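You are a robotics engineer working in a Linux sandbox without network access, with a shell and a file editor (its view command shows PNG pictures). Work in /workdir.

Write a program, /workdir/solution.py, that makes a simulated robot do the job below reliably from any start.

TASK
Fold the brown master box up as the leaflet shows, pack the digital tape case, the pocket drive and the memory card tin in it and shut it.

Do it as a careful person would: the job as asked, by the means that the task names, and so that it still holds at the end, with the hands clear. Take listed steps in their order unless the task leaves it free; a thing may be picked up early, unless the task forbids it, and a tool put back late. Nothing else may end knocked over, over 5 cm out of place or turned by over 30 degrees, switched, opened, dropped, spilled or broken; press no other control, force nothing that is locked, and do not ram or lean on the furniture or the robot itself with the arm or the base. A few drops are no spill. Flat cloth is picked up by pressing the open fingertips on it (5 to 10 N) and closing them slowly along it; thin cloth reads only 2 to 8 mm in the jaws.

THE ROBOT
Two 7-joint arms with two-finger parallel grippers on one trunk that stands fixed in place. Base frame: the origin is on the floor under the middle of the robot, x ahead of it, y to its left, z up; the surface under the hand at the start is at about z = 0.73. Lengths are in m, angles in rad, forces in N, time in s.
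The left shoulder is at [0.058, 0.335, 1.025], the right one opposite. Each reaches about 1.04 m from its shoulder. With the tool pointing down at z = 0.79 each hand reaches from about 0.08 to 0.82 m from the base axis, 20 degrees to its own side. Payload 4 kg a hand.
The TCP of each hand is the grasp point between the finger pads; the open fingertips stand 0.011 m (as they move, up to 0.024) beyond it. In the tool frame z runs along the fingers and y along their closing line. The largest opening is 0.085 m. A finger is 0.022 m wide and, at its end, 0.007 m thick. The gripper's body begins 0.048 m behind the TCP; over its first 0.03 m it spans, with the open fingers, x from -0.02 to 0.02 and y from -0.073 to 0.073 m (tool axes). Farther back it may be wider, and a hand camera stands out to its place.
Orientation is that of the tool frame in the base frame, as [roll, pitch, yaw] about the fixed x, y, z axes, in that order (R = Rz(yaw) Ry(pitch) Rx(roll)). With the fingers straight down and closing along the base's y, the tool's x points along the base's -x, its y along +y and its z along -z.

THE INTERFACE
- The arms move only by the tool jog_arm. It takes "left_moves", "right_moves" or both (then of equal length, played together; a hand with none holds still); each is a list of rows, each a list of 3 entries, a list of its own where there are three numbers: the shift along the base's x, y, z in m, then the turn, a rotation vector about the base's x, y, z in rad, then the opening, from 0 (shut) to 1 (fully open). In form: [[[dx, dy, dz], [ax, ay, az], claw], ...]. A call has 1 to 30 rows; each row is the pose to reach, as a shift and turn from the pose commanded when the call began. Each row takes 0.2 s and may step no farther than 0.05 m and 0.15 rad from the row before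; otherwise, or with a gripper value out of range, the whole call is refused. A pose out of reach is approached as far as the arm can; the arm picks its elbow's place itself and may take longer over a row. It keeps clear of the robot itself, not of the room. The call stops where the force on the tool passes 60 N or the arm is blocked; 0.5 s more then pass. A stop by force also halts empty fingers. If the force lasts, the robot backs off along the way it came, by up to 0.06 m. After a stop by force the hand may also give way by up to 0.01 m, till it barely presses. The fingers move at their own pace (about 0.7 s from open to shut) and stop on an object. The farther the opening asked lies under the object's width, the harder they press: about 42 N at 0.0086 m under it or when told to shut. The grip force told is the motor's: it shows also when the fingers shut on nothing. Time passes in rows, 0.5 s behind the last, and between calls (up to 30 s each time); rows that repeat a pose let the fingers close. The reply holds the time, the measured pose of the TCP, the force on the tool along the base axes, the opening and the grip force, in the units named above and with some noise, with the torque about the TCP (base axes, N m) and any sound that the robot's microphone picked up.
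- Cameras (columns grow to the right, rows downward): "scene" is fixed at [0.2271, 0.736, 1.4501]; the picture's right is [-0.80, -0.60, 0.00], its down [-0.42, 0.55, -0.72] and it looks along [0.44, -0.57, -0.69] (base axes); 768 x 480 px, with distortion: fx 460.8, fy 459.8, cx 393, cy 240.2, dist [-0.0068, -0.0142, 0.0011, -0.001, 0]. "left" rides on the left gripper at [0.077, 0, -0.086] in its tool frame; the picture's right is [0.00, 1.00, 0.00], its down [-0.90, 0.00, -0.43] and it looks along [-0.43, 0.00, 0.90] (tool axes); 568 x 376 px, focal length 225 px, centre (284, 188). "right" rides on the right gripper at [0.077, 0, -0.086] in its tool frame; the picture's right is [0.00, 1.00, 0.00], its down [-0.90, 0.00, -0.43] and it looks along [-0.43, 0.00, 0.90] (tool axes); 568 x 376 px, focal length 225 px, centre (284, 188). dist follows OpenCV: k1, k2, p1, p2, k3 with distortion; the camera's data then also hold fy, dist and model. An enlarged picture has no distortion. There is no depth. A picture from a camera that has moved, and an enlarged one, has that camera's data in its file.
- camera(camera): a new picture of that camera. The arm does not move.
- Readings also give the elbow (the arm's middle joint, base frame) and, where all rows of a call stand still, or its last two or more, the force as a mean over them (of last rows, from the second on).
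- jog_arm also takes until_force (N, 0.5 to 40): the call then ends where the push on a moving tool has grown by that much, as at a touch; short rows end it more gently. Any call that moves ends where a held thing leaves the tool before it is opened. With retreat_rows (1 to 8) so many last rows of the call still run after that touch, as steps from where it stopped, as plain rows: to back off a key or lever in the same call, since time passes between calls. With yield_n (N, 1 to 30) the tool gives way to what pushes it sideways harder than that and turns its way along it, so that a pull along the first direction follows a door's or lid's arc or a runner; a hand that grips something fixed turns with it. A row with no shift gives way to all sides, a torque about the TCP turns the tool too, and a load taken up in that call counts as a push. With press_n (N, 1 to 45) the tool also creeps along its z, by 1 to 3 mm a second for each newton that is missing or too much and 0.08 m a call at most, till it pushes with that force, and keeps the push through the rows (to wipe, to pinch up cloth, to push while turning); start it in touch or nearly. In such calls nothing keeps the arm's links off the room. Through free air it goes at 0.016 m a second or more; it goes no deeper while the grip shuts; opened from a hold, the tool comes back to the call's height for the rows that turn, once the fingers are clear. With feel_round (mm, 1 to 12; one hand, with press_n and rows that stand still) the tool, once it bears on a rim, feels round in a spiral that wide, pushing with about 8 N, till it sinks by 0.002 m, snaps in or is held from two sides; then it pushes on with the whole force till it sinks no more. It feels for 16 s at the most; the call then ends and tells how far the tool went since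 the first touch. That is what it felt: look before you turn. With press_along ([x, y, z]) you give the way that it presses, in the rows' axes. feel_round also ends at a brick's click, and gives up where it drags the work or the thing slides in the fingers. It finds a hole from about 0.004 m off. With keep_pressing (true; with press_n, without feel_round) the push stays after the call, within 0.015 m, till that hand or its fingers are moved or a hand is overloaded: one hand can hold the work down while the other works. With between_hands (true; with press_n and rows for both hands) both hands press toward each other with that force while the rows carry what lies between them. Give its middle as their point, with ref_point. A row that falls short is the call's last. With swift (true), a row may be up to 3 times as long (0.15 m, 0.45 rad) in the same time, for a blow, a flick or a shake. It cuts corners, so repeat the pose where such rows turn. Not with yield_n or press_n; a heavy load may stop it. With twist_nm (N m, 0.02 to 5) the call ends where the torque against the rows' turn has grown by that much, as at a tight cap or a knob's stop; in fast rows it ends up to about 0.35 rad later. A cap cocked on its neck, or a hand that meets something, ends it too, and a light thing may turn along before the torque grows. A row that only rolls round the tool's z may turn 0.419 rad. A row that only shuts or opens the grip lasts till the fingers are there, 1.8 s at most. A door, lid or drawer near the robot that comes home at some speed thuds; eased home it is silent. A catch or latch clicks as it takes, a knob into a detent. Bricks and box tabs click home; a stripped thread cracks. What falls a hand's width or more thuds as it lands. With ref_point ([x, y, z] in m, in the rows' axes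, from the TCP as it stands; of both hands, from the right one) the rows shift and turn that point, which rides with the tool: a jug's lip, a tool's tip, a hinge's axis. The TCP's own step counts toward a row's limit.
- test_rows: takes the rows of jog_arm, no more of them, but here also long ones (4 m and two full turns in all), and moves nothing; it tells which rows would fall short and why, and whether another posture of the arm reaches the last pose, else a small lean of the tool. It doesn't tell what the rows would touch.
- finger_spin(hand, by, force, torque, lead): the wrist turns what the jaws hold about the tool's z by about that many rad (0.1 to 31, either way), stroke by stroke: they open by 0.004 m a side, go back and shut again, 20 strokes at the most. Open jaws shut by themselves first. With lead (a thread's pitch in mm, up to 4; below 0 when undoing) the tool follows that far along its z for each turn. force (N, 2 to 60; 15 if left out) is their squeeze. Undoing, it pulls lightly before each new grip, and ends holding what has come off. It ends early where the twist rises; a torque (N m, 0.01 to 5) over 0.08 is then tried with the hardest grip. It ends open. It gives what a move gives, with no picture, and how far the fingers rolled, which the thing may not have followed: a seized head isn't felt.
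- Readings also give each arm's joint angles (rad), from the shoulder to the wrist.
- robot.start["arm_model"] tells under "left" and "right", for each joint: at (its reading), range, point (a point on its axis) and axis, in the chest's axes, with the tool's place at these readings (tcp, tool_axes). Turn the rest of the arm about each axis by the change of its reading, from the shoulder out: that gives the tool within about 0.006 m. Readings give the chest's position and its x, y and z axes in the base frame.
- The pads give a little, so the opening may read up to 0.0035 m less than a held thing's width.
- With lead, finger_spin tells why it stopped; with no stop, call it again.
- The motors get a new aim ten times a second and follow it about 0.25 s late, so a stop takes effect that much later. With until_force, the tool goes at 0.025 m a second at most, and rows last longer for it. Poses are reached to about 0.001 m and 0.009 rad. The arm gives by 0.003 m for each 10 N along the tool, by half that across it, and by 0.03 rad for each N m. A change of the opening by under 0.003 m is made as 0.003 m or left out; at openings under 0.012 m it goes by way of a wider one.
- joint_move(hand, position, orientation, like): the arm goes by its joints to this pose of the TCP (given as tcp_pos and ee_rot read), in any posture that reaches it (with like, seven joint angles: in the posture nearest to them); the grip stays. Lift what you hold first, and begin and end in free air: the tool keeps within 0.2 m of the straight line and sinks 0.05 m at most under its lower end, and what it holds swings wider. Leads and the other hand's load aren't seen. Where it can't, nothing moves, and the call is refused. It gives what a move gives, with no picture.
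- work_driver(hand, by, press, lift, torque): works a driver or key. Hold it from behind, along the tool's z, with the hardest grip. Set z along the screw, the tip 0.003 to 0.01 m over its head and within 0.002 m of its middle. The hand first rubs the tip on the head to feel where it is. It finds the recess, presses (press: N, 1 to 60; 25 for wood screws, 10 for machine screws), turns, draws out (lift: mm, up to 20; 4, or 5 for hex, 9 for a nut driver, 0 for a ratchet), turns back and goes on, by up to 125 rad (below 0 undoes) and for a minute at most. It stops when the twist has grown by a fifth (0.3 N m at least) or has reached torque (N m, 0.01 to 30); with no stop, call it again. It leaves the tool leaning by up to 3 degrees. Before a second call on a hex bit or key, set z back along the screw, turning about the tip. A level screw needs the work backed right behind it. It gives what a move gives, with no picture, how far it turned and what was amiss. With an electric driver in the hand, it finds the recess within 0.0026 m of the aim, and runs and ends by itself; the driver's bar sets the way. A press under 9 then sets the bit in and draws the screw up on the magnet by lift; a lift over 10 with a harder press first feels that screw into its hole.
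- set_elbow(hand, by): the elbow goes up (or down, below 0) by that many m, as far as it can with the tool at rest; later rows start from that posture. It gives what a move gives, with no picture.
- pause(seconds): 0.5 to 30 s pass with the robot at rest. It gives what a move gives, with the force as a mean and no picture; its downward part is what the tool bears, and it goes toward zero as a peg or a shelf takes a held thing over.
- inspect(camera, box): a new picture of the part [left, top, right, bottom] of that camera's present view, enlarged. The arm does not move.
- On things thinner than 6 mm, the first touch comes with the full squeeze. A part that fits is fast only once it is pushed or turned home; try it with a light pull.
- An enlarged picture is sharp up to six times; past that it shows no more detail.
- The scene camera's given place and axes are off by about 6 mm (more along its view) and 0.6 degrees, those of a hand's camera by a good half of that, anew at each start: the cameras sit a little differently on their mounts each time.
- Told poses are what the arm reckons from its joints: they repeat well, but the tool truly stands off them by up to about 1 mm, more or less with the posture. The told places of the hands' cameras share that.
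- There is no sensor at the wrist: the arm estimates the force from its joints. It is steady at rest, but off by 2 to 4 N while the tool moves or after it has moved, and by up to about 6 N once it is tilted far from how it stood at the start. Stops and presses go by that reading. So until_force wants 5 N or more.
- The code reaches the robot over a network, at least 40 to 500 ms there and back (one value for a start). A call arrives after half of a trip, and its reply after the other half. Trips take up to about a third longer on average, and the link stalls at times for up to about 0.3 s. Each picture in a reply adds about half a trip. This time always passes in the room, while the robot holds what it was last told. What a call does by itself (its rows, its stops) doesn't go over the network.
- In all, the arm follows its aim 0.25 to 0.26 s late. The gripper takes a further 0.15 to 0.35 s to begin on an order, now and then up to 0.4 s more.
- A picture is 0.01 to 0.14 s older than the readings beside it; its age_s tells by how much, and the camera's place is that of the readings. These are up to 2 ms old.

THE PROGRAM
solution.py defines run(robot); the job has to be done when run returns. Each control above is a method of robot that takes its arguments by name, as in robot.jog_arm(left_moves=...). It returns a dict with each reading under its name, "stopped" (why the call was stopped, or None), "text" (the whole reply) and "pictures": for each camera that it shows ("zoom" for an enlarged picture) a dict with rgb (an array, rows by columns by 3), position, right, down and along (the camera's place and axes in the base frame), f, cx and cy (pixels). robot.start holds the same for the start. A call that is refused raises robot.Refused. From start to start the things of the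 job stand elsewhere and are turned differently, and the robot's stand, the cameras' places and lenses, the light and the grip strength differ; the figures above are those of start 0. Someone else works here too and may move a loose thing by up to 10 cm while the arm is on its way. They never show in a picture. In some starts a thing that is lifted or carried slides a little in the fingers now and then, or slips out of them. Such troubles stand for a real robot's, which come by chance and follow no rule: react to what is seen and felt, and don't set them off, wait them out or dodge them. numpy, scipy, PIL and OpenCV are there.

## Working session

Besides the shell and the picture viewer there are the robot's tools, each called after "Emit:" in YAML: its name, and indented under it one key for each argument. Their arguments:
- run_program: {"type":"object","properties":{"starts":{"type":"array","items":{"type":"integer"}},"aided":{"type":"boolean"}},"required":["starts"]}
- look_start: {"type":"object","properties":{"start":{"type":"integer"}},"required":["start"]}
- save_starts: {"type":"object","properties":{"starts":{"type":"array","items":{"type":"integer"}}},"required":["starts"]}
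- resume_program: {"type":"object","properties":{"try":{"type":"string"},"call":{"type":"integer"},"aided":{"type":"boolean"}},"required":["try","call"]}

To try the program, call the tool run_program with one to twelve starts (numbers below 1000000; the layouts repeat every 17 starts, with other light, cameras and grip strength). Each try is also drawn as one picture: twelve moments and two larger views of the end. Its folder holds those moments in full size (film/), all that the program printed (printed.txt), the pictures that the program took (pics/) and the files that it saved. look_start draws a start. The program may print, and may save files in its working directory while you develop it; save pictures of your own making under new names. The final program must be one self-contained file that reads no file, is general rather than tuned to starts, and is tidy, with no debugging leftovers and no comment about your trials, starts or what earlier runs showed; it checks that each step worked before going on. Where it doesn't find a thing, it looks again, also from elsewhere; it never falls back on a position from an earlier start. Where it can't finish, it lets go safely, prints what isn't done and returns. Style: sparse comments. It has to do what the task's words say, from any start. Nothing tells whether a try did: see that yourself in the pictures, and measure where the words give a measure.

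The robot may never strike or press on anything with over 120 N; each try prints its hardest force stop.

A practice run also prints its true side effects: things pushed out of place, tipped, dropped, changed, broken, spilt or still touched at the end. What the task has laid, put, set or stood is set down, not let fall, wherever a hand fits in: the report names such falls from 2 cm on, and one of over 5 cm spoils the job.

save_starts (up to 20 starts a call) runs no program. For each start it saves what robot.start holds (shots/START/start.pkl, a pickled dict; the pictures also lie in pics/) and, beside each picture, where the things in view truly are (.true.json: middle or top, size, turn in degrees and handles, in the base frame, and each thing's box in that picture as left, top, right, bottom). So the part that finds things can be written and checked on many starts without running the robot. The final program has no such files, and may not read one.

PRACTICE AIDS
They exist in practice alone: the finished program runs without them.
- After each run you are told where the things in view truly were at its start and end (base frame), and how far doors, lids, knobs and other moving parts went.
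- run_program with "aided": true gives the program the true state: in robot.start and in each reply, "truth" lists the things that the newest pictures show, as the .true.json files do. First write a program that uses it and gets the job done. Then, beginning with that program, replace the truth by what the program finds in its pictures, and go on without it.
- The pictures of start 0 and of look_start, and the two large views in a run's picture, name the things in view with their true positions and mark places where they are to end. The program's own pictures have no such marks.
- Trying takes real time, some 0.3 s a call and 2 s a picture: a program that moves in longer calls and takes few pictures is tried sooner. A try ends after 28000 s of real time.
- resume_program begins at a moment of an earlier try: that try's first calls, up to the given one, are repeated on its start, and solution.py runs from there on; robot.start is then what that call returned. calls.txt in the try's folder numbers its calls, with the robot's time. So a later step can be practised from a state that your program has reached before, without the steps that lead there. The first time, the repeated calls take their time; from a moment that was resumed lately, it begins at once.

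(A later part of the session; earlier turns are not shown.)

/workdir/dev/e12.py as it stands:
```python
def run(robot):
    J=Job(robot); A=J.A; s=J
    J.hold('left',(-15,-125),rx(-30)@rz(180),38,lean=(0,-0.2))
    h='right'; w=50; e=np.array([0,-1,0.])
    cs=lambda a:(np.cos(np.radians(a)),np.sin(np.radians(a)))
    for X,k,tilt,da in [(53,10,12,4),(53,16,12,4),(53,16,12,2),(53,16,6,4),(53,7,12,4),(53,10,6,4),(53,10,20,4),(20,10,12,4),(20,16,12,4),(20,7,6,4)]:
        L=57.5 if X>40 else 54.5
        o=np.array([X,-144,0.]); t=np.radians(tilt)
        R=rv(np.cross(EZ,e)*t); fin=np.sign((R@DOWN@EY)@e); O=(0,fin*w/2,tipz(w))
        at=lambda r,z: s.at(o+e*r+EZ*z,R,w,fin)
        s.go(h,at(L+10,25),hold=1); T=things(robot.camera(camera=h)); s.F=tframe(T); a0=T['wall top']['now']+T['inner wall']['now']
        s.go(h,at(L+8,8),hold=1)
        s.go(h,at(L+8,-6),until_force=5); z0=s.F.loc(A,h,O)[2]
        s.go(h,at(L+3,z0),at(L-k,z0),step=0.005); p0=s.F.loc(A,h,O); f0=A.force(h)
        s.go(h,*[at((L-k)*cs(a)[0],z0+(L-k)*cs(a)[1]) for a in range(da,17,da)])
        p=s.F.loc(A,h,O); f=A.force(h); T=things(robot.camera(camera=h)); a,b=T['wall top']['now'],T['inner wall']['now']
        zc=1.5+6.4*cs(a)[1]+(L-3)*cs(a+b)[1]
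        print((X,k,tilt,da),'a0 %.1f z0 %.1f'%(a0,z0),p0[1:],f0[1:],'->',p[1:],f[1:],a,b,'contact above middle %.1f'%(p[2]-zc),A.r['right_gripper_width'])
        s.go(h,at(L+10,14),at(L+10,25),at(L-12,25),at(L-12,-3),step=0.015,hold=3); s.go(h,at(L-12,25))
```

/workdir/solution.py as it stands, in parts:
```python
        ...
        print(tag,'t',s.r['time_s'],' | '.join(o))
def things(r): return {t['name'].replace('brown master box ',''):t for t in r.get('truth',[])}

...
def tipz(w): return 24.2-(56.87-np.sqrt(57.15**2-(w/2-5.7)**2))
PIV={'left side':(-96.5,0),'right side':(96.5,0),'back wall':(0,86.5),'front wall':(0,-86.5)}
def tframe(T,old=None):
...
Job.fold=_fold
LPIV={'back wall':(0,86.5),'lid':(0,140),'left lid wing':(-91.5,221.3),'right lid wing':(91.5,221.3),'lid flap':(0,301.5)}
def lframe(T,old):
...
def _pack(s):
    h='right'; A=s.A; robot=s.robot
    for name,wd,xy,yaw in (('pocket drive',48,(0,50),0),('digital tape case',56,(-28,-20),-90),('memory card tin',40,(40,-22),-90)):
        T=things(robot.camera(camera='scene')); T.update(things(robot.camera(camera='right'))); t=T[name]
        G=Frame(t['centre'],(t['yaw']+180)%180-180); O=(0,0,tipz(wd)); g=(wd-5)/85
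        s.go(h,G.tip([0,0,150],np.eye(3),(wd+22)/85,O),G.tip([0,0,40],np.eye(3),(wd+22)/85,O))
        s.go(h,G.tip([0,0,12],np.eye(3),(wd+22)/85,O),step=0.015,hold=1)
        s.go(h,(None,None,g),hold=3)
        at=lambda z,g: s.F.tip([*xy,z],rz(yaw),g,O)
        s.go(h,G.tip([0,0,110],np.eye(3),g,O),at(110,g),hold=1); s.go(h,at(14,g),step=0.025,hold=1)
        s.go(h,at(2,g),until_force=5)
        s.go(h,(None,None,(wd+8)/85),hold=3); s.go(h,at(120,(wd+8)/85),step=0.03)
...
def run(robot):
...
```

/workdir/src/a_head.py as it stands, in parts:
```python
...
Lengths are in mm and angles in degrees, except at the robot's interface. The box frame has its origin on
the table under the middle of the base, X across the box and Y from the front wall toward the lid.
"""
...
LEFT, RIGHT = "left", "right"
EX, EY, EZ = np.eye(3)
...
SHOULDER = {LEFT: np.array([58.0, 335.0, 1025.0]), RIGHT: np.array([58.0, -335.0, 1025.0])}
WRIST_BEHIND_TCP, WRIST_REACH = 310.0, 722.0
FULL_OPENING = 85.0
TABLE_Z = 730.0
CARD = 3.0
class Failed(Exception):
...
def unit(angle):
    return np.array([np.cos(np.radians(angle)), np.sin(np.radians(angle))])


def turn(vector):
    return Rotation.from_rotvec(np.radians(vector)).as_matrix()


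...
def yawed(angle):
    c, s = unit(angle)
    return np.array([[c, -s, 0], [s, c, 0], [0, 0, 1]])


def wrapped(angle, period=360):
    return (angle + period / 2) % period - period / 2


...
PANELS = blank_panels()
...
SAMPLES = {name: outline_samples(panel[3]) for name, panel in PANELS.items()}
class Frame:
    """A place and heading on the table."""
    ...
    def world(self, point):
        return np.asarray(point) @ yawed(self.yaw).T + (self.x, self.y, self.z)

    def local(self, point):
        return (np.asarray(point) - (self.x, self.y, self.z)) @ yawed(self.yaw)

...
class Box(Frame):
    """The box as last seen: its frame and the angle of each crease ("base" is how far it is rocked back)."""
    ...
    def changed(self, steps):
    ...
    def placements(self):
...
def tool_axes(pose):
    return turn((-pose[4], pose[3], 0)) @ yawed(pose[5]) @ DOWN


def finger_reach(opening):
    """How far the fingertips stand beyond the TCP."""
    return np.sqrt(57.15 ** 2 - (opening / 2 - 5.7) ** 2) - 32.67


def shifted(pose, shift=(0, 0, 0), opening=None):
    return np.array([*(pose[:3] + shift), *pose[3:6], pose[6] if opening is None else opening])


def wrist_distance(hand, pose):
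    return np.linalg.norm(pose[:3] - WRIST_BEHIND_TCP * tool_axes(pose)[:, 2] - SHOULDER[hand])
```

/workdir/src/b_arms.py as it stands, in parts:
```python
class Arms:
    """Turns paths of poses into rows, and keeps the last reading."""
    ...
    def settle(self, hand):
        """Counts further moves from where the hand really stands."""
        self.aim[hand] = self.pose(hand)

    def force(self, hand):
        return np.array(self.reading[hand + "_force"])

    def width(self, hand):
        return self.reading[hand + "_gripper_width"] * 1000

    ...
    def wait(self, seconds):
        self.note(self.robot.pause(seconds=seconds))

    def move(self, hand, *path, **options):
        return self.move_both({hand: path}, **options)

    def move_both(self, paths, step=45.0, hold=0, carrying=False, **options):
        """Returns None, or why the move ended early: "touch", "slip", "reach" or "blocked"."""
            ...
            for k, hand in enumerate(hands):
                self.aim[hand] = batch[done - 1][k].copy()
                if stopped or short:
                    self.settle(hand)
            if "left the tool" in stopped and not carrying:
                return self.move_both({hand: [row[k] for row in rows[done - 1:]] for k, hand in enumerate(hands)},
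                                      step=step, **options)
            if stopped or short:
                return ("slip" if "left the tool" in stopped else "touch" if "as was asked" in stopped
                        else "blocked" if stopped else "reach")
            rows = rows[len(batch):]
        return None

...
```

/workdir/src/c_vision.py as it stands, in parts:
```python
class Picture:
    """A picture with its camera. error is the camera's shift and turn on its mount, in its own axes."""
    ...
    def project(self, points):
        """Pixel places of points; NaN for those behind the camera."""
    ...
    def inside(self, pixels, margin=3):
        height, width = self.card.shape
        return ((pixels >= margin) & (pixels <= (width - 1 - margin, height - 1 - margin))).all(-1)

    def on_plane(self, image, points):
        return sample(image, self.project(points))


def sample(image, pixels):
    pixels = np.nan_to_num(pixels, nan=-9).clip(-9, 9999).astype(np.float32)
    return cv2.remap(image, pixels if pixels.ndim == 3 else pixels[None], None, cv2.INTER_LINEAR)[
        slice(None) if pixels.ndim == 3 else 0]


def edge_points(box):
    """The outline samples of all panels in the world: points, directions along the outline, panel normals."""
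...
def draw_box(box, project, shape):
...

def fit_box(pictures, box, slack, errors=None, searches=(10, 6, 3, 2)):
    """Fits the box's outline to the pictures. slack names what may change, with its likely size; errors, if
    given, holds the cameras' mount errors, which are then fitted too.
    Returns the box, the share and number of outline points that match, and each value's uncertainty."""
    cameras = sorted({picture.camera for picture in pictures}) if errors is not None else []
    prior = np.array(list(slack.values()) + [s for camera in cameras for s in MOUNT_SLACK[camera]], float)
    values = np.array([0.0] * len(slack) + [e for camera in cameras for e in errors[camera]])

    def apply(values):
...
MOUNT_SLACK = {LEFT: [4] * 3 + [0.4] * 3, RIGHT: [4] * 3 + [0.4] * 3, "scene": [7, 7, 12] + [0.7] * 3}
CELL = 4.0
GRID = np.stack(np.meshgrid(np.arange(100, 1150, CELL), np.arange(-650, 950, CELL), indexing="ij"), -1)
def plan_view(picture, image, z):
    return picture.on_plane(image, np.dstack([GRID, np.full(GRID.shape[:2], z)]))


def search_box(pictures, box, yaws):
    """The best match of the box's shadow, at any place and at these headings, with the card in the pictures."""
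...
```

View /workdir/v/r.png

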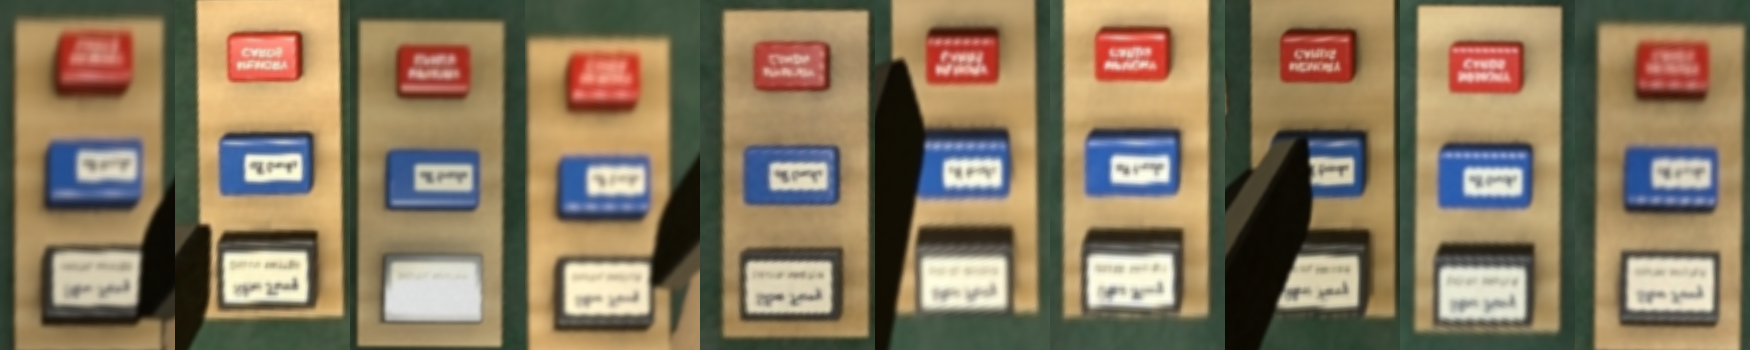

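```bash
cd /workdir; cat >> src/c_vision.py <<'E'
def outline_off_card(picture, box):
    """How many outline points have bare table on their inner side."""
    points = edge_points(box)[0]
    cover = cv2.erode(draw_box(box, picture.project, picture.card.shape), np.ones((5, 5))).astype(np.float32)
    inner = [picture.project(points + step) for step in (8 * EX, -8 * EX, 8 * EY, -8 * EY)]
    return int(np.any([(sample(cover, p) > 0.9) & (sample(picture.table, p) > 0.9) for p in inner], 0).sum())


def crease_scores(picture, box, name, angles):
    """How well the panel's cut edges agree with edges in the picture, at each angle of its crease."""
    _, point, out, _ = PANELS[name]
    points, along, _ = SAMPLES[name]
    free = (points[:, :2] - point) @ out > 12
    shade = np.log(picture.rgb + 12)
    scores = []
    for angle in angles:
        axes, origin = box.changed({name: angle - box.angles[name]}).placements()[name]
        strength = []
        for face in (-CARD / 2, CARD / 2):
            rim = (points[free] + EZ * face) @ axes.T + origin
            pixels = picture.project(rim)
            tangent = picture.project(rim + along[free] @ axes.T) - pixels
            across = 0.8 * tangent[:, ::-1] * (1, -1) / np.maximum(np.linalg.norm(tangent, axis=1, keepdims=True), 1e-9)
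            step = np.linalg.norm(sample(shade, pixels + across) - sample(shade, pixels - across), axis=1)
            strength.append(np.tanh(step / 0.3) * picture.inside(pixels))
        scores.append(np.mean(strength))
    return np.array(scores)


class Item:
    def __init__(self, name, length, width, colour, slot, heading):
        self.name, self.length, self.width, self.colour = name, length, width, colour
        self.slot, self.heading = slot, heading


ITEM_HEIGHT = 16.0
ITEMS = [Item("digital tape case", 80, 56, "grey", (0, 48), 0),
         Item("pocket drive", 76, 48, "blue", (-32, -26), 90),
         Item("memory card tin", 60, 40, "red", (35, -26), 90)]


def item_colours(picture, item):
    """Masks of the item's body colour and of the colours of labels."""
    red, green, blue = cv2.split(picture.rgb + 3)
    card = picture.card > 0
    tan = np.median(red[card] / blue[card]) if card.any() else 2.0
    is_red = (red > 1.8 * green) & (green < 0.75 * tan * blue)
    is_blue = (blue > 2.6 * red / tan) & (blue > 1.05 * green)
    grey = (red < 0.78 * tan * blue) & (green < 1.17 * red) & ~is_red & ~is_blue
    pale = grey & (green > 0.6 * np.median(green[card] if card.any() else green))
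    body = {"red": is_red, "blue": is_blue, "grey": grey}[item.colour]
    return body.astype(np.float32), pale.astype(np.float32)


def find_item(pictures, item, z, near=None):
    """The item's frame (X along it) and the quality of the match; near limits and refines the search."""
    cell, grid, yaws = CELL, GRID, np.arange(-90, 90, 10)
    if near is not None:
        cell, yaws = 1.0, near.yaw + np.arange(-14, 15, 2)
        grid = np.stack(np.meshgrid(np.arange(-75, 76.0), np.arange(-75, 76.0), indexing="ij"), -1) + (near.x, near.y)
    points = np.dstack([grid, np.full(grid.shape[:2], z + ITEM_HEIGHT / 2)])
    half = int(62 / cell)
    offsets = np.stack(np.meshgrid(*[np.arange(-half, half + 1) * cell] * 2, indexing="ij"), -1)
    best = -np.inf, None
    for picture in pictures:
        body, pale = (picture.on_plane(mask, points) for mask in item_colours(picture, item))
        whole = np.maximum(body, pale)
        for yaw in yaws:
            depth = ((item.length / 2, item.width / 2) - np.abs(offsets @ yawed(yaw)[:2, :2])).min(-1)
            core, rim, ring = (np.clip(np.minimum(depth - low, high - depth) / cell + 0.5, 0, 1).astype(np.float32)
                               for low, high in ((8, 99), (0, 8), (-10, 0)))
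            mean = lambda image, zone: cv2.filter2D(image, -1, zone / zone.sum(), borderType=cv2.BORDER_CONSTANT)
            typical = mean(pale, core) if item.colour == "grey" else mean(body, core + rim)
            score = np.minimum(2 * typical, 1) * (0.6 * mean(whole, rim) + 0.4 * mean(whole, core) - mean(whole, ring))
            at = np.unravel_index(np.argmax(score), score.shape)
            if score[at] > best[0]:
                best = score[at], Frame(*grid[at], yaw, z)
    return best[1], best[0]


E
cat > src/d_job.py <<'E'
FAR_SIDE, NEAR_SIDE = ("side", 1), ("side", -1)
EARS = [("ear", 1, -1), ("ear", 1, 1), ("ear", -1, 1), ("ear", -1, -1)]
WINGS = [("wing", 1), ("wing", -1)]
BACK_CREASE = np.array([86.5, 1.5])
WALL_TOP = 57.0


class Job:
    def __init__(self, robot):
        self.robot = robot
        self.arms = Arms(robot)
        self.errors = {camera: np.zeros(6) for camera in MOUNT_SLACK}
        self.box = None
        self.floor = {LEFT: 0.0, RIGHT: 0.0}
        self.holding = set()

    # Seeing

    def take(self, camera):
        if camera in SHOULDER and camera not in self.holding:
            self.arms.settle(camera)
        return Picture(camera, self.robot.camera(camera=camera)["pictures"][camera], self.errors[camera])

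    def try_fit(self, pictures, box, creases):
        slack = dict(x=8, y=8, yaw=3, **{}) | {name: 5 for name in creases}
        box, _, matched, doubt = fit_box(pictures, box, slack)
        wrong = sum(outline_off_card(picture, box) for picture in pictures)
        good = matched > 50 and wrong < 0.2 * matched and max(doubt["x"], doubt["y"], 3 * doubt["yaw"]) < 1.0
        return box if good else None

    def look(self, hand, *creases):
        """Finds the box again. Returns how far it has moved."""
        self.pictures = [self.take(hand)]
        box = self.try_fit(self.pictures, self.box, creases)
        if box is None:
            self.pictures += [self.take("scene"), self.take(other(hand))]
            box = self.try_fit(self.pictures, self.box, creases)
        if box is None:
            guess = search_box(self.pictures, self.box, self.box.yaw + np.arange(-45, 46, 5))
            box = self.try_fit(self.pictures, guess, creases)
        if box is None:
            raise Failed("the box can't be made out")
        moved = np.hypot(box.x - self.box.x, box.y - self.box.y) + 3 * abs(box.yaw - self.box.yaw)
        self.box = box
        return moved

    def hover(self, hand, pose, *creases):
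        """Goes to pose(), which follows the box, and looks, till the box is where it was thought to be."""
        for _ in range(3):
            self.go(hand, pose(), hold=1)
            if self.look(hand, *creases) < 15:
                return
        raise Failed("the box doesn't stay in place")

    def measure(self, hand, name, low, high):
        picture = self.take(hand)
        angles = np.arange(low, high + 0.1, 1.0)
        self.box.angles[name] = angles[np.argmax(crease_scores(picture, self.box, name, angles))]
        return self.box.angles[name]

    def survey(self):
        """Finds the blank, the cameras' mount errors and the free part of the table."""
        pictures = [Picture(camera, data, self.errors[camera]) for camera, data in self.robot.start["pictures"].items()]
        box = search_box(pictures, Box(550, 200, 0), range(-180, 180, 6))
        box = fit_box(pictures, box, dict(x=30, y=30, yaw=8), dict(self.errors), (14, 10, 6, 3))[0]
        view = Frame(min(box.x, 600), np.clip(box.y, 100, 260), 0)
        for left, right in (((0, 190, 210, 90, 0, 0), (0, -230, 190, 35, 0, -15)),
                            ((0, 200, 150, 180, 0, 22), (0, -110, 150, 0, 0, -28)),
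                            ((0, 190, 190, 270, 0, 0), (0, -190, 230, -80, -10, -15))):
            self.arms.move_both({hand: [view.hand(p[:3], p[3], FULL_OPENING, p[4:])]
                                 for hand, p in ((LEFT, left), (RIGHT, right))}, hold=1)
            pictures += [self.take(LEFT), self.take(RIGHT)]
        self.box, share, _, _ = fit_box(pictures, box, dict(x=30, y=30, yaw=8), self.errors, (10, 6, 3, 2, 2))
        self.table = np.max([plan_view(picture, picture.table, TABLE_Z) for picture in pictures], 0) > 0.6
        self.table |= cv2.dilate(self.footprint(self.box), np.ones((3, 3))) > 0
        bare = np.max([plan_view(picture, picture.table, TABLE_Z) for picture in pictures], 0) > 0.6
        columns = np.abs(GRID[0, :, 1] - self.box.y) < 450
        nearest = GRID[np.argmax(cv2.erode(bare.astype(np.uint8), np.ones((3, 3)))[:, columns], 0), 0, 0] - CELL
        self.edge = np.percentile(nearest[nearest > GRID[0, 0, 0]], 30)
        blocked = (~self.table & (GRID[..., 0] > self.edge + 12)).astype(np.uint8)
        self.room = cv2.distanceTransform(1 - cv2.morphologyEx(blocked, cv2.MORPH_OPEN, np.ones((3, 3))),
                                          cv2.DIST_L2, 5) * CELL
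        self.go(RIGHT, view.hand((0, -190, 200), 0, 0, (0, -20)))

    @staticmethod
    def footprint(box):
        return draw_box(box, lambda points: ((points[:, :2] - GRID[0, 0]) / CELL)[:, ::-1], GRID.shape[:2])

    def clearance(self, box, x, y, yaw):
        points = edge_points(Box(x, y, yaw, box.z, box.angles))[0]
        return sample(self.room, ((points[:, :2] - GRID[0, 0]) / CELL)[:, ::-1]).min()

    def free_place(self, least_y, margin):
        """Where the box, square to the robot, is in reach of both hands and clear of other things."""
        x = max(500, self.edge + 85)
        places = [(x + dx, y) for y in range(least_y, 330, 5) for dx in (0, -15, 15, 30)]
        return max(places, key=lambda p: 10 * min(self.clearance(self.box, *p, 0), margin) - p[1] - abs(p[0] - x))

    # Moving

    def go(self, hand, *path, **options):
        ended = self.arms.move(hand, *path, **options)
        if ended in ("blocked", "reach"):
            raise Failed(f"the {hand} hand " + ("is blocked" if ended == "blocked" else "can't reach"))
        return ended

    def reaching(self, hand, frame, tip, yaw, opening=0.0, lean=(0, 0)):
        """Like frame.hand, but leaning further toward the shoulder where the arm would be too short."""
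        toward = (frame.local(SHOULDER[hand]) - tip)[:2]
        for extra in range(0, 46, 3):
            pose = frame.hand(tip, yaw, opening, lean + extra * toward / np.linalg.norm(toward))
            if wrist_distance(hand, pose) < WRIST_REACH:
                break
        return pose

    def hold(self, hand, spot, yaw, lean, force, drag=(0, 0), creases=()):
        """Presses on the box at spot with shut fingers, and stays so."""
        def above(height):
            return self.reaching(hand, self.box, np.add(spot, (0, 0, height)), yaw, 0, lean)

        self.hover(hand, lambda: above(100), *creases)
        self.go(hand, above(6), hold=1)
        toward = (SHOULDER[hand] - self.box.world(spot)) * (1, 1, 0)
        along = 0.3 * toward / np.linalg.norm(toward) - EZ + yawed(self.box.yaw) @ (*drag, 0)
        self.holding.add(hand)
        self.go(hand, self.arms.aim[hand], hold=6, press_n=force, keep_pressing=True,
                press_along=(along / np.linalg.norm(along)).tolist())
        if self.arms.force(hand)[2] < 0.5 * force:
            raise Failed("the box can't be held down")

    def release(self, hand, height=100):
        self.arms.settle(hand)
        start = self.arms.aim[hand]
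        self.go(hand, shifted(start, 40 * EZ), step=20, hold=1)
        self.holding.discard(hand)
        self.arms.settle(hand)
        self.go(hand, shifted(start, height * EZ))

    def tip_height(self, hand, finger=None):
        """Height over the table of the fingertip that lies toward finger."""
        pose = self.arms.pose(hand)
        axes = tool_axes(pose)
        side = 0 if finger is None else np.sign(axes[:, 1] @ yawed(self.box.yaw) @ (*finger, 0))
        return (pose[:3] + axes @ (0, side * pose[6] / 2, finger_reach(pose[6])))[2] - self.box.z

    # Step 1: the blank flat and square in front of the robot

    def lay_out(self):
        def fingers(frame, height):
            return {LEFT: self.reaching(LEFT, frame, (0, 200, height), 250),
                    RIGHT: self.reaching(RIGHT, frame, (0, -70, height), 0, 0, (0, -25))}

        def both(*stations, **options):
            poses = [fingers(*station) for station in stations]
            if self.arms.move_both({hand: [pose[hand] for pose in poses] for hand in SHOULDER}, **options):
                raise Failed("the blank can't be slid into place")

        goal = np.array([*self.free_place(170, 38), 0.0])
        for _ in range(7):
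            both((self.box, 110), hold=1)
            if self.look(LEFT) > 15:
                continue
            start = np.array([self.box.x, self.box.y, self.box.yaw])
            if (np.abs(goal - start) < (8, 6, 2)).all():
                return
            paths = [np.vstack([np.linspace(start, start + (*unit(start[2] + 90) * back, 0), 4)[1:],
                                np.linspace(start + (*unit(start[2] + 90) * back, 0), goal, 9)[1:]])
                     for back in (0, 20, 40, 60)]
            path = max(paths, key=lambda path: min(20, *(self.clearance(self.box, *p) for p in path[2:])))
            both((self.box, 12))
            both((self.box, -2), step=6, hold=1)
            both(*[(Frame(*p), -2) for p in path], step=10, hold=1)
            both((Frame(*goal), 10), step=30)
            self.box = Box(*(goal + 0.1 * (start - goal) * np.minimum(1, (100, 100, 20) / np.abs(start - goal + 1e-9))))
        raise Failed("the blank can't be slid into place")

    # Folding a panel that lies on the table: one finger hooks its edge and takes it round the crease

    def bend(self, hand, name, along, top, yaw, length, seconds=6.0, opening=68.0, end_opening=68.0, end_lean=6.0):
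        """Returns the force with which the panel pushed back at the end."""
        _, point, out, _ = PANELS[name]
        out = np.array(out, float)
        crease = np.add(point, along)
        radius = length - 9

        def at(r, z, lean=6.0, width=opening):
            return self.box.hand((*(crease + out * r), z), yaw, width, out * lean, out)

        def arc(angle):
            (c, s), up = unit(angle), np.interp(angle, (45, 90), (0, 1))
            return at(radius * c + up * 1.5 * s, radius * s + up * 1.5 * (1 - c) + (1 - up) * self.floor[hand],
                      np.interp(angle, (80, 150), (6, end_lean)), np.interp(angle, (70, 120), (opening, end_opening)))

        self.hover(hand, lambda: at(length + 10, 85))
        start = self.box.angles[name]
        if start < 30:
            self.go(hand, at(length + 8, 8), hold=1)
            if self.go(hand, at(length + 8, -4), until_force=5) and self.tip_height(hand, out) > -3:
                self.floor[hand] = self.tip_height(hand, out)
            floor = self.floor[hand]
            if start < 8:
                self.go(hand, at(length + 8, floor + 0.3), at(length + 3, floor), at(radius, floor - 0.5), step=5)
                self.go(hand, *map(arc, range(4, 41, 4)))
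                self.go(hand, at(length + 2, 26), at(length + 8, 15), at(length + 8, floor + 2),
                        at(length + 8, floor + 0.2), step=20)
            self.go(hand, at(length + 3, floor), at(radius, floor), step=5)
            start = 5
        else:
            start -= 25
            self.go(hand, at(length + 10, radius * unit(start)[1]))
        self.go(hand, *map(arc, [*np.arange(start, top - 1, 6), top]), hold=1)
        self.arms.wait(seconds)
        pushed = self.arms.force(hand)
        if top > 100:
            self.go(hand, *map(arc, np.arange(top - 10, 90, -10)), at(22, length - 6, 6, min(opening, end_opening + 20)),
                    at(22, length + 40, 6, min(opening, end_opening + 20)), hold=1)
        else:
            self.go(hand, at(length, 0.6 * length), at(length + 12, 0.5 * length), step=20)
            self.go(hand, at(length + 12, 85), hold=1)
        return np.linalg.norm(pushed - self.arms.force(hand))

    def crease(self, hand, name, along, top, most, wanted, **style):
        """Bends the panel, again and further if need be, till it rests at the wanted angle."""
        for _ in range(4):
            self.bend(hand, name, along, top, **style)
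            rest = self.measure(hand, name, -5, 110)
            if rest >= wanted:
                return
            if rest > 0.4 * top:
                top = min(most, top + 1.6 * (wanted + 3 - rest))
        raise Failed(f"the {label(name)} doesn't stay folded")

    # Step 2

    def raise_sides(self):
        self.go(LEFT, self.box.hand((60, 120, 130), 270, 68))
        self.hold(RIGHT, (0, -45, CARD), 0, (0, -28), 30)
        for name in (FAR_SIDE, NEAR_SIDE):
            self.crease(LEFT, name, (0, 25), 154, 165, 81, yaw=270, length=52.5)
        self.release(RIGHT)

    # Step 3: each ear is taken between the fingers and rolled round its crease

    def turn_ear(self, name, top):
        _, sx, sy = name
        sense, first_yaw = sx * sy, 90 if sx * sy > 0 else 270
        slant = turn((0, 3 * sx, 0))

        def at(angle, opening, z=35):
            tip = (sx * 96.5, sy * 83.5, 1.5) + slant @ (yawed(sense * angle) @ (0, 38 * sy, 0) + EZ * z)
            return self.box.hand(tip, first_yaw + sense * angle, opening, (3 * sx, 0))

        start = self.box.angles[name] - 5
        self.hover(LEFT, lambda: at(start, 36, 90))
        self.go(LEFT, at(start, 36))
        self.go(LEFT, at(start, 4.5), hold=3)
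        self.go(LEFT, *[at(angle, 4.5) for angle in np.arange(top, start, -7.5)[::-1]], hold=1)
        self.arms.wait(6)
        self.go(LEFT, *[at(angle, 4.5) for angle in np.linspace(top, 88, 9)[1:]], *[at(88, 14)] * 3, at(88, 14, 90), hold=1)

    def turn_ears(self):
        self.hold(RIGHT, (50, -178, CARD), 0, (0, -35), 12)
        for name in EARS:
            top = 143
            for _ in range(3):
                self.turn_ear(name, top)
                rest = self.measure(LEFT, name, -15, 110)
                if rest >= 77:
                    break
                if rest > 55:
                    top = min(155, top + 1.6 * (84 - rest))
            else:
                raise Failed(f"the {label(name)} doesn't stay folded")
        self.release(RIGHT)

    # Steps 4 and 5

    def lift_front(self):
        self.go(RIGHT, self.box.hand((50, -260, 110), 0, 56, (0, -20)))
        self.hold(LEFT, (-15, -125, CARD), 180, (0, 30), 30, drag=(0, -0.2))
        for _ in range(3):
            self.bend(RIGHT, "inner", (53, 2.7), 65, yaw=0, length=57.5, seconds=1, opening=56, end_opening=56)
            if self.measure(RIGHT, "inner", -5, 60) > 12:
                break
        else:
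            raise Failed("the front wall can't be lifted")
        self.go(RIGHT, self.box.hand((30, -230, 85), 0, 0, (0, -20)))
        self.release(LEFT)

    def roll_front(self):
        def at(y, z, lean, opening, x=0):
            return self.box.hand((x, y, z), 0, opening, (0, -lean), (0, 1))

        def plough(angle):
            lean = np.interp(angle, (17, 90), (35, 15))
            rim = (-86.5, 1.5) + 109 * unit(180 - angle)
            return at(*(rim - 16 * unit(90 + lean) - 11 * unit(lean)), lean, 0)

        self.hold(LEFT, (0, 55, CARD), 180, (0, 30), 25)
        self.hover(RIGHT, lambda: at(-215, 85, 20, 0))
        self.go(RIGHT, at(-215, 50, 20, 0), at(-215, 30, 35, 0), hold=1)
        self.go(RIGHT, at(-212, 5, 35, 0), at(-197, 5, 35, 0), step=10)
        self.go(RIGHT, *map(plough, range(15, 91, 5)), hold=1)
        self.go(RIGHT, at(-73, 87, 15, 25), at(-53, 79, 14, 52), at(-46, 68, 13, 52), at(-44, 58, 12, 52), step=5, hold=1)
        self.go(RIGHT, at(-45, 48, 10, 45), at(-49, 39, 8, 39.5), at(-55, 31, 6, 33), at(-61.2, 26, 4, 27), step=4, hold=1)
        self.go(RIGHT, at(-72.4, 21.3, 0, 16), step=3, hold=2)
        self.go(RIGHT, at(-80, 21, 0, 7), step=3, hold=5)
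        self.box.angles.update(front=90, top=75, inner=104, **{})
        for name in EARS[::3] + [FAR_SIDE, NEAR_SIDE]:
            self.box.angles[name] = 89
        self.go(RIGHT, at(-80, 21, 0, 10), hold=3)
        self.go(RIGHT, at(-78.2, 14, 0, 10, 25), step=10, hold=1)
        self.go(RIGHT, at(-79.7, 14, 0, 7, 25), hold=4)
        self.holding.add(RIGHT)
        self.release(LEFT)
        clicks = self.arms.clicks
        press = lambda y, z: self.box.hand((-60, y, z), 270, 0, (-15, 25))
        self.go(LEFT, self.box.hand((-50, 40, 100), 225, 0, (0, 25)), press(-70, 95), press(-82, 68), hold=1)
        for z in (60, 56, 52, 48, 44):
            self.go(LEFT, press(-82, z), step=3, hold=1)
        self.arms.wait(3)
        self.go(RIGHT, at(-68, 24, 0, 30, 25), step=4, hold=3)
        self.holding.discard(RIGHT)
        self.go(RIGHT, at(-68, 100, 0, 30, 25), at(-200, 150, 0, 30, 25))
        self.go(LEFT, press(-70, 95), press(0, 150))
        if self.arms.clicks - clicks < 2:
            raise Failed("the tabs don't click home")
        self.box.angles.update(top=84, inner=95)

    # Step 6: rocked back by its front wall, the tray folds the back wall against the table

    def on_front_wall(self, rock, opening, depth=27.0, lift=0.0, frame=None):
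        y, z = BACK_CREASE + yawed(-rock)[:2, :2] @ ((-83.3, depth) - BACK_CREASE)
        pose = (frame or self.box).hand((0, y, z + lift), 180, 9, (0, rock))
        return shifted(pose, opening=opening)

    def take_front_wall(self):
        self.hover(LEFT, lambda: self.on_front_wall(self.box.angles["base"], 36, 105), "base", "back")
        rock = self.box.angles["base"]
        self.go(LEFT, self.on_front_wall(rock, 36))
        self.go(LEFT, self.on_front_wall(rock, 5), hold=3)
        if not 6 < self.arms.width(LEFT) < 14:
            raise Failed("the front wall can't be gripped")

    def carry_tray(self, x, y):
        goal = Box(x, y, 0, self.box.z, self.box.angles)
        self.go(LEFT, self.on_front_wall(0, 5, lift=1), self.on_front_wall(0, 5, lift=1, frame=goal),
                self.on_front_wall(0, 5, frame=goal), step=20, hold=1)
        self.box = goal

    def raise_back(self):
        self.go(RIGHT, self.box.hand((0, -380, 200), 0))
        self.go(LEFT, self.box.hand((0, 0, 160), 215, 36))
        self.take_front_wall()
        self.carry_tray(*self.free_place(90, 45))
        self.go(LEFT, *[self.on_front_wall(rock, 5, lift=-1.5) for rock in np.linspace(0, 87, 21)[1:]], hold=1)
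        self.arms.wait(6)
        self.go(LEFT, *[self.on_front_wall(rock, 5) for rock in np.linspace(87, 37, 12)[1:]], hold=1)
        self.go(LEFT, self.on_front_wall(37, 36), hold=3)
        self.go(LEFT, self.on_front_wall(37, 36, 105), hold=1)
        self.box.angles["base"] = 34

    # Step 7

    def fold_lid_flaps(self):
        self.go(LEFT, self.box.hand((0, 200, 260), 200, 40, (0, 25)), self.box.hand((0, 350, 200), 270, 40))
        self.go(RIGHT, self.box.hand((0, -150, 260), 0, 0, (0, -35)), self.box.hand((0, 100, 200), 0, 0, (0, -35)))
        self.hold(RIGHT, (0, 185, CARD), 0, (0, -35), 30, creases=("base",))
        for name, lean in zip(WINGS, (6, 20)):
            self.crease(LEFT, name, (0, 250), 158, 172, 87, yaw=270, length=46, end_opening=30, end_lean=lean)
        self.go(LEFT, self.box.hand((0, 330, 130), 225, 50))
        self.crease(LEFT, "flap", (0, 0), 100, 115, 42, yaw=180, length=46.3, seconds=1, end_lean=30)
        self.release(RIGHT, 200)
        self.go(RIGHT, self.box.hand((0, -100, 260), 0, 0, (0, -35)), self.box.hand((0, -330, 220), 0))

    def lower_tray(self):
        self.go(LEFT, self.box.hand((0, 200, 220), 180, 36, (0, 20)))
        self.take_front_wall()
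        rock = self.box.angles["base"]
        self.go(LEFT, *[self.on_front_wall(angle, 5) for angle in np.linspace(rock, 0, 8)[1:]], hold=1)
        self.box.angles.update(base=0, back=rock)
        self.go(LEFT, self.on_front_wall(0, 36), hold=3)
        self.go(LEFT, self.on_front_wall(0, 36, 130), hold=1)
        self.look(LEFT, "back")
        self.go(LEFT, self.box.hand((0, 60, 250), 180), self.box.hand((0, 330, 260), 180),
                self.box.hand((0, 400, 230), 180, 0, (0, 15)))

    # Packing

    def locate(self, item):
        pictures = [self.take("scene"), self.take(RIGHT)]
        place, quality = find_item(pictures, item, TABLE_Z + 6)
        if quality < 0.35:
            raise Failed(f"the {item.name} isn't to be seen")
        return place

    def pack(self, item):
        place = self.locate(item)
        wide = item.width + 22
        for _ in range(3):
            place.yaw = wrapped(place.yaw + 50, 180) - 50
            self.go(RIGHT, self.reaching(RIGHT, place, (0, 0, 110), 0, FULL_OPENING), hold=1)
            seen, quality = find_item([self.take(RIGHT)], item, place.z, place)
            if quality > 0.5:
                place = seen
                break
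            place = self.locate(item)
        grip = item.width - 6
        pose = self.reaching(RIGHT, place, (0, 0, 0), 0, wide)
        self.go(RIGHT, shifted(pose, 28 * EZ), hold=1)
        self.go(RIGHT, shifted(pose, -10 * EZ), until_force=5)
        self.go(RIGHT, shifted(self.arms.aim[RIGHT], 5 * EZ))
        self.go(RIGHT, shifted(self.arms.aim[RIGHT], opening=grip), hold=3)
        if abs(self.arms.width(RIGHT) - item.width) > 4:
            raise Failed(f"the {item.name} can't be gripped")
        self.go(RIGHT, shifted(self.arms.aim[RIGHT], 75 * EZ), carrying=True)
        yaw = wrapped(item.heading + 50, 180) - 50
        slot = lambda z: shifted(self.box.hand((*item.slot, z), yaw, item.width), opening=grip)
        self.go(RIGHT, slot(85), carrying=True, hold=1)
        self.look(RIGHT)
        self.go(RIGHT, slot(85), slot(14), step=25, hold=1, carrying=True)
        self.go(RIGHT, slot(0), until_force=5, carrying=True)
        self.go(RIGHT, shifted(self.arms.aim[RIGHT], opening=item.width + 7), hold=3)
        self.go(RIGHT, shifted(self.arms.aim[RIGHT], 110 * EZ), step=30)

    # Step 8: one finger of the left hand rides on the lid, the other backs the box; the right tucks the flap in

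    def shut(self):
        def left(point, lean, opening):
            return self.box.hand((0, *point), 180, opening, (0, lean), (0, -1))

        def riding(angle):
            crease = BACK_CREASE + 54 * unit(np.interp(angle, (33, 60, 90, 120, 135), (33, 56, 78, 88, 90)))
            lean, opening = np.interp(angle, (90, 140), (42, 30)), np.interp(angle, (60, 110), (0, FULL_OPENING))
            along, outward, up, back = unit(angle), unit(angle - 90), unit(90 - lean), unit(180 - lean)
            if angle < 90 - lean:
                return left(crease + 162 * along + 1.5 * outward - 13 * back - 22 * up, lean, opening)
            proud = min((y * back + z * up) @ outward for y, z in ((0, 0), (7, 0), (13, 6)))
            distance = np.interp(angle, (90, 130, 150, 160, 180), (140, 95, 85, 78, 73))
            return left(crease + distance * along + (1.5 - proud) * outward, lean, opening)

        def right(y, z):
            return self.box.hand((0, *((y, z) - 7 * unit(42))), 0, 0, (0, -42))

        def on_flap(angle):
            return right(*((86.5, 55.5) + 161 * unit(160) + 38 * unit(160 + angle) + 1.5 * unit(70 + angle)))

        self.go(RIGHT, self.box.hand((0, -130, 170), -20, 0, (0, -25)))
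        self.hold(RIGHT, (0, -83, WALL_TOP), 0, (0, -42), 10, creases=("back",))
        self.hover(LEFT, lambda: left((340, 200), 42, 0), "back")
        self.go(LEFT, left((300, 90), 42, 0), left((272, 90), 42, 0))
        self.go(LEFT, *map(riding, np.arange(38, 149, 5)), hold=1)
        self.arms.settle(RIGHT)
        self.go(RIGHT, right(-95, 73), right(-145, 85), right(-120, 115), step=20)
        self.holding.discard(RIGHT)
        self.go(LEFT, riding(154), riding(160), hold=1)
        self.arms.settle(RIGHT)
        self.go(RIGHT, on_flap(35), *map(on_flap, range(45, 112, 6)), step=10, hold=1)
        self.arms.move_both({LEFT: [riding(166), riding(171), riding(176)],
                             RIGHT: [right(-65, 71.5), right(-67, 70), right(-69, 70)]}, step=3, hold=1)
        self.go(RIGHT, right(-95, 80), right(-155, 115), step=15)
        self.go(LEFT, riding(182), step=3, hold=1)
        self.arms.wait(2)
        start = self.arms.aim[LEFT]
        back = yawed(self.box.yaw) @ EY
        self.go(LEFT, shifted(start, 8 * back + 12 * EZ), step=5)
        self.go(LEFT, shifted(start, 40 * back + 150 * EZ), hold=1)
        self.box.angles.update(back=88, lid=92, flap=87)
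        self.look(LEFT)


def other(hand):
    return RIGHT if hand == LEFT else LEFT


def label(name):
    return {"side": "side wall", "wing": "lid's wing", "flap": "lid's flap"}.get(
        name if isinstance(name, str) else name[0], "ear")


E
cat > dev/hooks.py <<'E'
import pickle, traceback, time
np.set_printoptions(precision=1, suppress=True, linewidth=200)
TN={'front':'front wall','top':'wall top','inner':'inner wall','back':'back wall','lid':'lid','flap':'lid flap'}
for sx,a in ((-1,'left'),(1,'right')):
    TN['side',sx]=a+' side'; TN['wing',sx]=a+' lid wing'
    for sy,b in ((-1,'front'),(1,'back')): TN['ear',sx,sy]=f'{a} {b} ear'
def short(n): return ''.join(w[0] for w in TN[n].split()).upper()
class Spy:
    def __init__(s,robot):
        s.r=robot; s.start=robot.start; s.Refused=robot.Refused; s.log=[]; s.T={}; s.calls=0; s.job=None; s.tag=''; s.peak=0
        s.eat(robot.start)
    def eat(s,r):
        s.last={t['name'].replace('brown master box ',''):t for t in r.get('truth',[])}; s.T.update(s.last)
    def __getattr__(s,k):
        f=getattr(s.r,k)
        def g(**a):
            r=f(**a); s.calls+=1
            if k=='camera':
                s.eat(r); import inspect
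                s.log.append(dict(call=s.calls,tag=s.tag,fn=[x.function for x in inspect.stack()[2:6]],camera=a['camera'],data=r['pictures'][a['camera']],truth=s.last,box=s.job and s.job.box and dict(vars(s.job.box),angles=dict(s.job.box.angles)),errors={k:v.copy() for k,v in s.job.errors.items()} if s.job else None))
            elif k!='test_rows':
                s.peak=max(s.peak,*[np.linalg.norm(r[h+'_force']) for h in SHOULDER if h not in s.job.holding],0)
                ex={k:v for k,v in r.items() if 'reach' in k or k=='heard'}
                if ex or (r['stopped'] and 'as was asked' not in r['stopped']): print('  !',s.calls,(r['stopped'] or '')[:90],str(ex)[:150])
            return r
        return g
    def angles(s,T=None): return ' '.join('%s=%.0f'%(short(n),(T or s.T)[k]['now']) for n,k in TN.items() if k in (T or s.T) and abs((T or s.T)[k]['now'])>1.5)
STEPS=['survey','lay_out','raise_sides','turn_ears','lift_front','roll_front','raise_back','fold_lid_flaps','lower_tray','pack0','pack1','pack2','shut']
def drive(robot,steps,state=None,truth_angles=True,final=True):
    spy=Spy(robot); job=spy.job=Job(spy)
    if state:
        d=pickle.loads(bytes.fromhex(state)); aim=d.pop('aim'); box=d.pop('box'); vars(job).update(d); job.box=Box(box['x'],box['y'],box['yaw'],box['z'],box['angles']); job.arms.aim=aim
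        if 'room' in d: job.room=cv2.imdecode(d['room'],0).astype(np.float32)
    plain=job.measure
    def measure(hand,name,*a,**k):
        v=plain(hand,name,*a,**k); spy.log[-1]['measure']=name; t=spy.last.get(TN.get(name),{}).get('now')
        if t is None and robot.start.get('truth'):
            spy.camera(camera='scene'); t=spy.last.get(TN.get(name),{}).get('now')
        print('  %s %.0f/%s'%(short(name) if name in TN else name,v,t),end='')
        if truth_angles and t is not None: job.box.angles[name]=v=t
        return v
    job.measure=measure
    try:
        for st in steps:
            spy.tag=st; spy.peak=0
            if callable(st): st(job,spy); continue
            job.pack(ITEMS[int(st[-1])]) if st[:4]=='pack' else getattr(job,st)()
            job.arms.wait(0.5)
            b=job.box; t=spy.T.get('brown master box')
            print(f"[{st}] c{spy.calls} t{job.arms.reading['time_s']:.0f} F{spy.peak:.0f} box {b.x:.0f},{b.y:.0f},{b.yaw:.1f}",'err',np.array([b.x-t['centre'][0]*1e3,b.y-t['centre'][1]*1e3,b.yaw-t['yaw']]) if t and not t.get('tilt') else '')
            d={k:v for k,v in vars(job).items() if k in ('errors','floor','holding','edge','places','board')}; d['aim']=dict(job.arms.aim); d['box']=dict(vars(b)); d['room']=cv2.imencode('.png',np.minimum(job.room,80).astype(np.uint8))[1]
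            open(f'state_{st}.txt','w').write(f'{spy.calls} '+pickle.dumps(d).hex())
    except Exception as e:
        print('FAILED in',spy.tag,'call',spy.calls,repr(e)); print(''.join(traceback.format_tb(e.__traceback__)[1:4]).replace('  File "solution.py", ','')[:600])
    if final:
        for c in ('scene','left','right'): spy.camera(camera=c)
        print('END',spy.angles())
    pickle.dump(spy.log,open('log.pkl','wb'))
    return job,spy
E
cat > dev/build.sh <<'E'
#!/bin/bash
# build.sh 'python body of run' [state file]
cd /workdir; cat src/a_head.py src/b_arms.py src/c_vision.py src/d_job.py dev/hooks.py > solution.py
if [ -n "$2" ]; then echo "STATE='$(cut -d' ' -f2 $2)'" >> solution.py; echo "state after call $(cut -d' ' -f1 $2) of that run"; else echo "STATE=None" >> solution.py; fi
printf 'def run(robot):\n    %s\n' "$1" >> solution.py; python -m py_compile solution.py
E
chmod +x dev/build.sh; dev/build.sh 'job,spy=drive(robot,STEPS); print(job.edge,job.errors)'
```

```text
(no output)
```

Emit:
run_program:
  starts: [1]
  aided: true

```text
start 1: the program ran to its end; ended at 302 s after 154 calls; force stops 0; side effects: masterbox front is still touched; picture: runs/042_start1/film.png
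truly, at the start (base frame, m): brown master box middle [0.62, 0.192, 0.731], turned 1.0 degrees; digital tape case middle [0.686, -0.133, 0.747], turned -92.0 degrees; brown master box inside top [0.62, 0.193, 0.733], turned 1.0 degrees; pocket drive middle [0.598, -0.129, 0.747], turned -92.0 degrees; memory card tin middle [0.51, -0.125, 0.747], turned -92.0 degrees; brown master box left side middle [0.497, 0.189, 0.731], turned to 0.0 degrees (shut 90.0, open 0.0); brown master box left back ear middle [0.495, 0.302, 0.731], turned to 0.0 degrees (shut 90.0, open 0.0); brown master box left front ear middle [0.499, 0.077, 0.731], turned to -0.0 degrees (shut 90.0, open 0.0); brown master box back wall middle [0.618, 0.305, 0.731], turned to -0.0 degrees (shut 90.0, open 0.0); brown master box front wall middle [0.622, 0.078, 0.731], turned to -0.0 degrees (shut 90.0, open 0.0); masters board middle [0.598, -0.129, 0.734], turned -92.0 degrees; brown master box wall top middle [0.623, 0.049, 0.731], turned to -0.0 degrees (shut 90.0, open 0.0); brown master box left lid wing middle [0.504, 0.414, 0.731], turned to 0.0 degrees (shut 90.0, open 0.0); brown master box inner wall middle [0.623, 0.019, 0.731], turned to -0.0 degrees (shut 90.0, open 0.0); brown master box right side middle [0.743, 0.194, 0.731], turned to 0.0 degrees (shut 90.0, open 0.0); brown master box lid middle [0.616, 0.413, 0.731], turned to 0.0 degrees (shut 90.0, open 0.0)
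truly, at the end (base frame, m): brown master box middle [0.504, 0.168, 0.732], turned -2.0 degrees; digital tape case middle [0.686, -0.133, 0.747], turned -92.0 degrees; pocket drive middle [0.598, -0.129, 0.747], turned -92.0 degrees; memory card tin middle [0.51, -0.125, 0.747], turned -92.0 degrees; brown master box front wall middle [0.499, 0.055, 0.731], turned to -0.1 degrees (shut 90.0, open 0.0); brown master box wall top middle [0.498, 0.026, 0.733], turned to 20.0 degrees (shut 90.0, open 0.0); brown master box left front ear middle [0.431, 0.085, 0.76], turned to 84.6 degrees (shut 90.0, open 0.0); brown master box inner wall middle [0.497, -0.002, 0.744], turned to 2.3 degrees (shut 90.0, open 0.0); brown master box right front ear middle [0.571, 0.079, 0.761], turned to 83.4 degrees (shut 90.0, open 0.0); brown master box left side middle [0.405, 0.172, 0.758], turned to 85.2 degrees (shut 90.0, open 0.0); masters board middle [0.598, -0.129, 0.734], turned -92.0 degrees; brown master box right side middle [0.603, 0.165, 0.758], turned to 83.1 degrees (shut 90.0, open 0.0); brown master box left back ear middle [0.437, 0.257, 0.76], turned to 84.4 degrees (shut 90.0, open 0.0); brown master box right back ear middle [0.577, 0.252, 0.761], turned to 83.6 degrees (shut 90.0, open 0.0); brown master box back wall middle [0.508, 0.282, 0.732], turned to -0.0 degrees (shut 90.0, open 0.0); brown master box lid middle [0.512, 0.39, 0.732], turned to 0.0 degrees (shut 90.0, open 0.0)
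truly, parts that move: brown master box left side turns from 90 (shut) to 0 (open) degrees: 0 at the start, -1.2 to 144.6 on the way, 85.2 at the end; brown master box left back ear turns from 90 (shut) to 0 (open) degrees: 0 at the start, -23.1 to 143.6 on the way, 84.4 at the end; brown master box left front ear turns from 90 (shut) to 0 (open) degrees: -0 at the start, -23.1 to 143.8 on the way, 84.6 at the end; brown master box back wall turns from 90 (shut) to 0 (open) degrees: -0 at the start, -0.6 to 0.2 on the way, -0 at the end; brown master box front wall turns from 90 (shut) to 0 (open) degrees: -0 at the start, -0.9 to 0.3 on the way, -0.1 at the end; brown master box wall top turns from 90 (shut) to 0 (open) degrees: -0 at the start, -0.1 to 44 on the way, 20 at the end; brown master box left lid wing turns from 90 (shut) to 0 (open) degrees: 0 at the start, 0 to 0.1 on the way, 0.1 at the end; brown master box inner wall turns from 90 (shut) to 0 (open) degrees: -0 at the start, -1.2 to 15.1 on the way, 2.3 at the end
[survey] c11 t18 F3 box 619,192,1.1 err [-0.5  0.4  0.1]
[lay_out] c26 t41 F11 box 504,172,-0.2 err [ 0.2 -0.5 -0.2]
  RS 83/82.7  LS -5/-0.1  LS 0/-0.0  LS 86/84.7[raise_sides] c88 t169 F13 box 506,173,-1.0 err [-3.1  0.3  1. ]
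  RFE 83/83.4  RBE 84/83.7  LBE 84/84.4  LFE 86/84.6[turn_ears] c129 t270 F5 box 502,170,-1.7 err [-2.9  0.5  0.3]
  IW 25/2.3FAILED in lift_front call 151 Failed("the box can't be made out")
line 770, in lift_front
    self.bend(RIGHT, "inner", (53, 2.7), 65, yaw=0, length=57.5, seconds=1, opening=56, end_opening=56)
    ~~~~~~~~~^^^^^^^^^^^^^^^^^^^^^^^^^^^^^^^^^^^^^^^^^^^^^^^^^^^^^^^^^^^^^^^^^^^^^^^^^^^^^^^^^^^^^^^^^^
line 682, in bend
    self.hover(hand, lambda: at(length + 10, 85))
    ~~~~~~~~~~^^^^^^^^^^^^^^^^^^^^^^^^^^^^^^^^^^^
line 539, in hover
    if self.look(hand, *creases) < 15:
       ~~~~~~~~~^^^^^^^^^^^^^^^^

END WT=20 IW=2 LS=85 LFE=85 LBE=84 RS=83 RFE=83 RBE=84
408.0 {'left': array([-6.2,  0.4,  2.3, -0.1,  0.1, -0.3]), 'right': array([-0.5,  4.9,  0.2, -0.1,  0.2, -0.4]), 'scene': array([-1.3,  7.9,  2.1,  0.7, -0.4,  0. ])}
```

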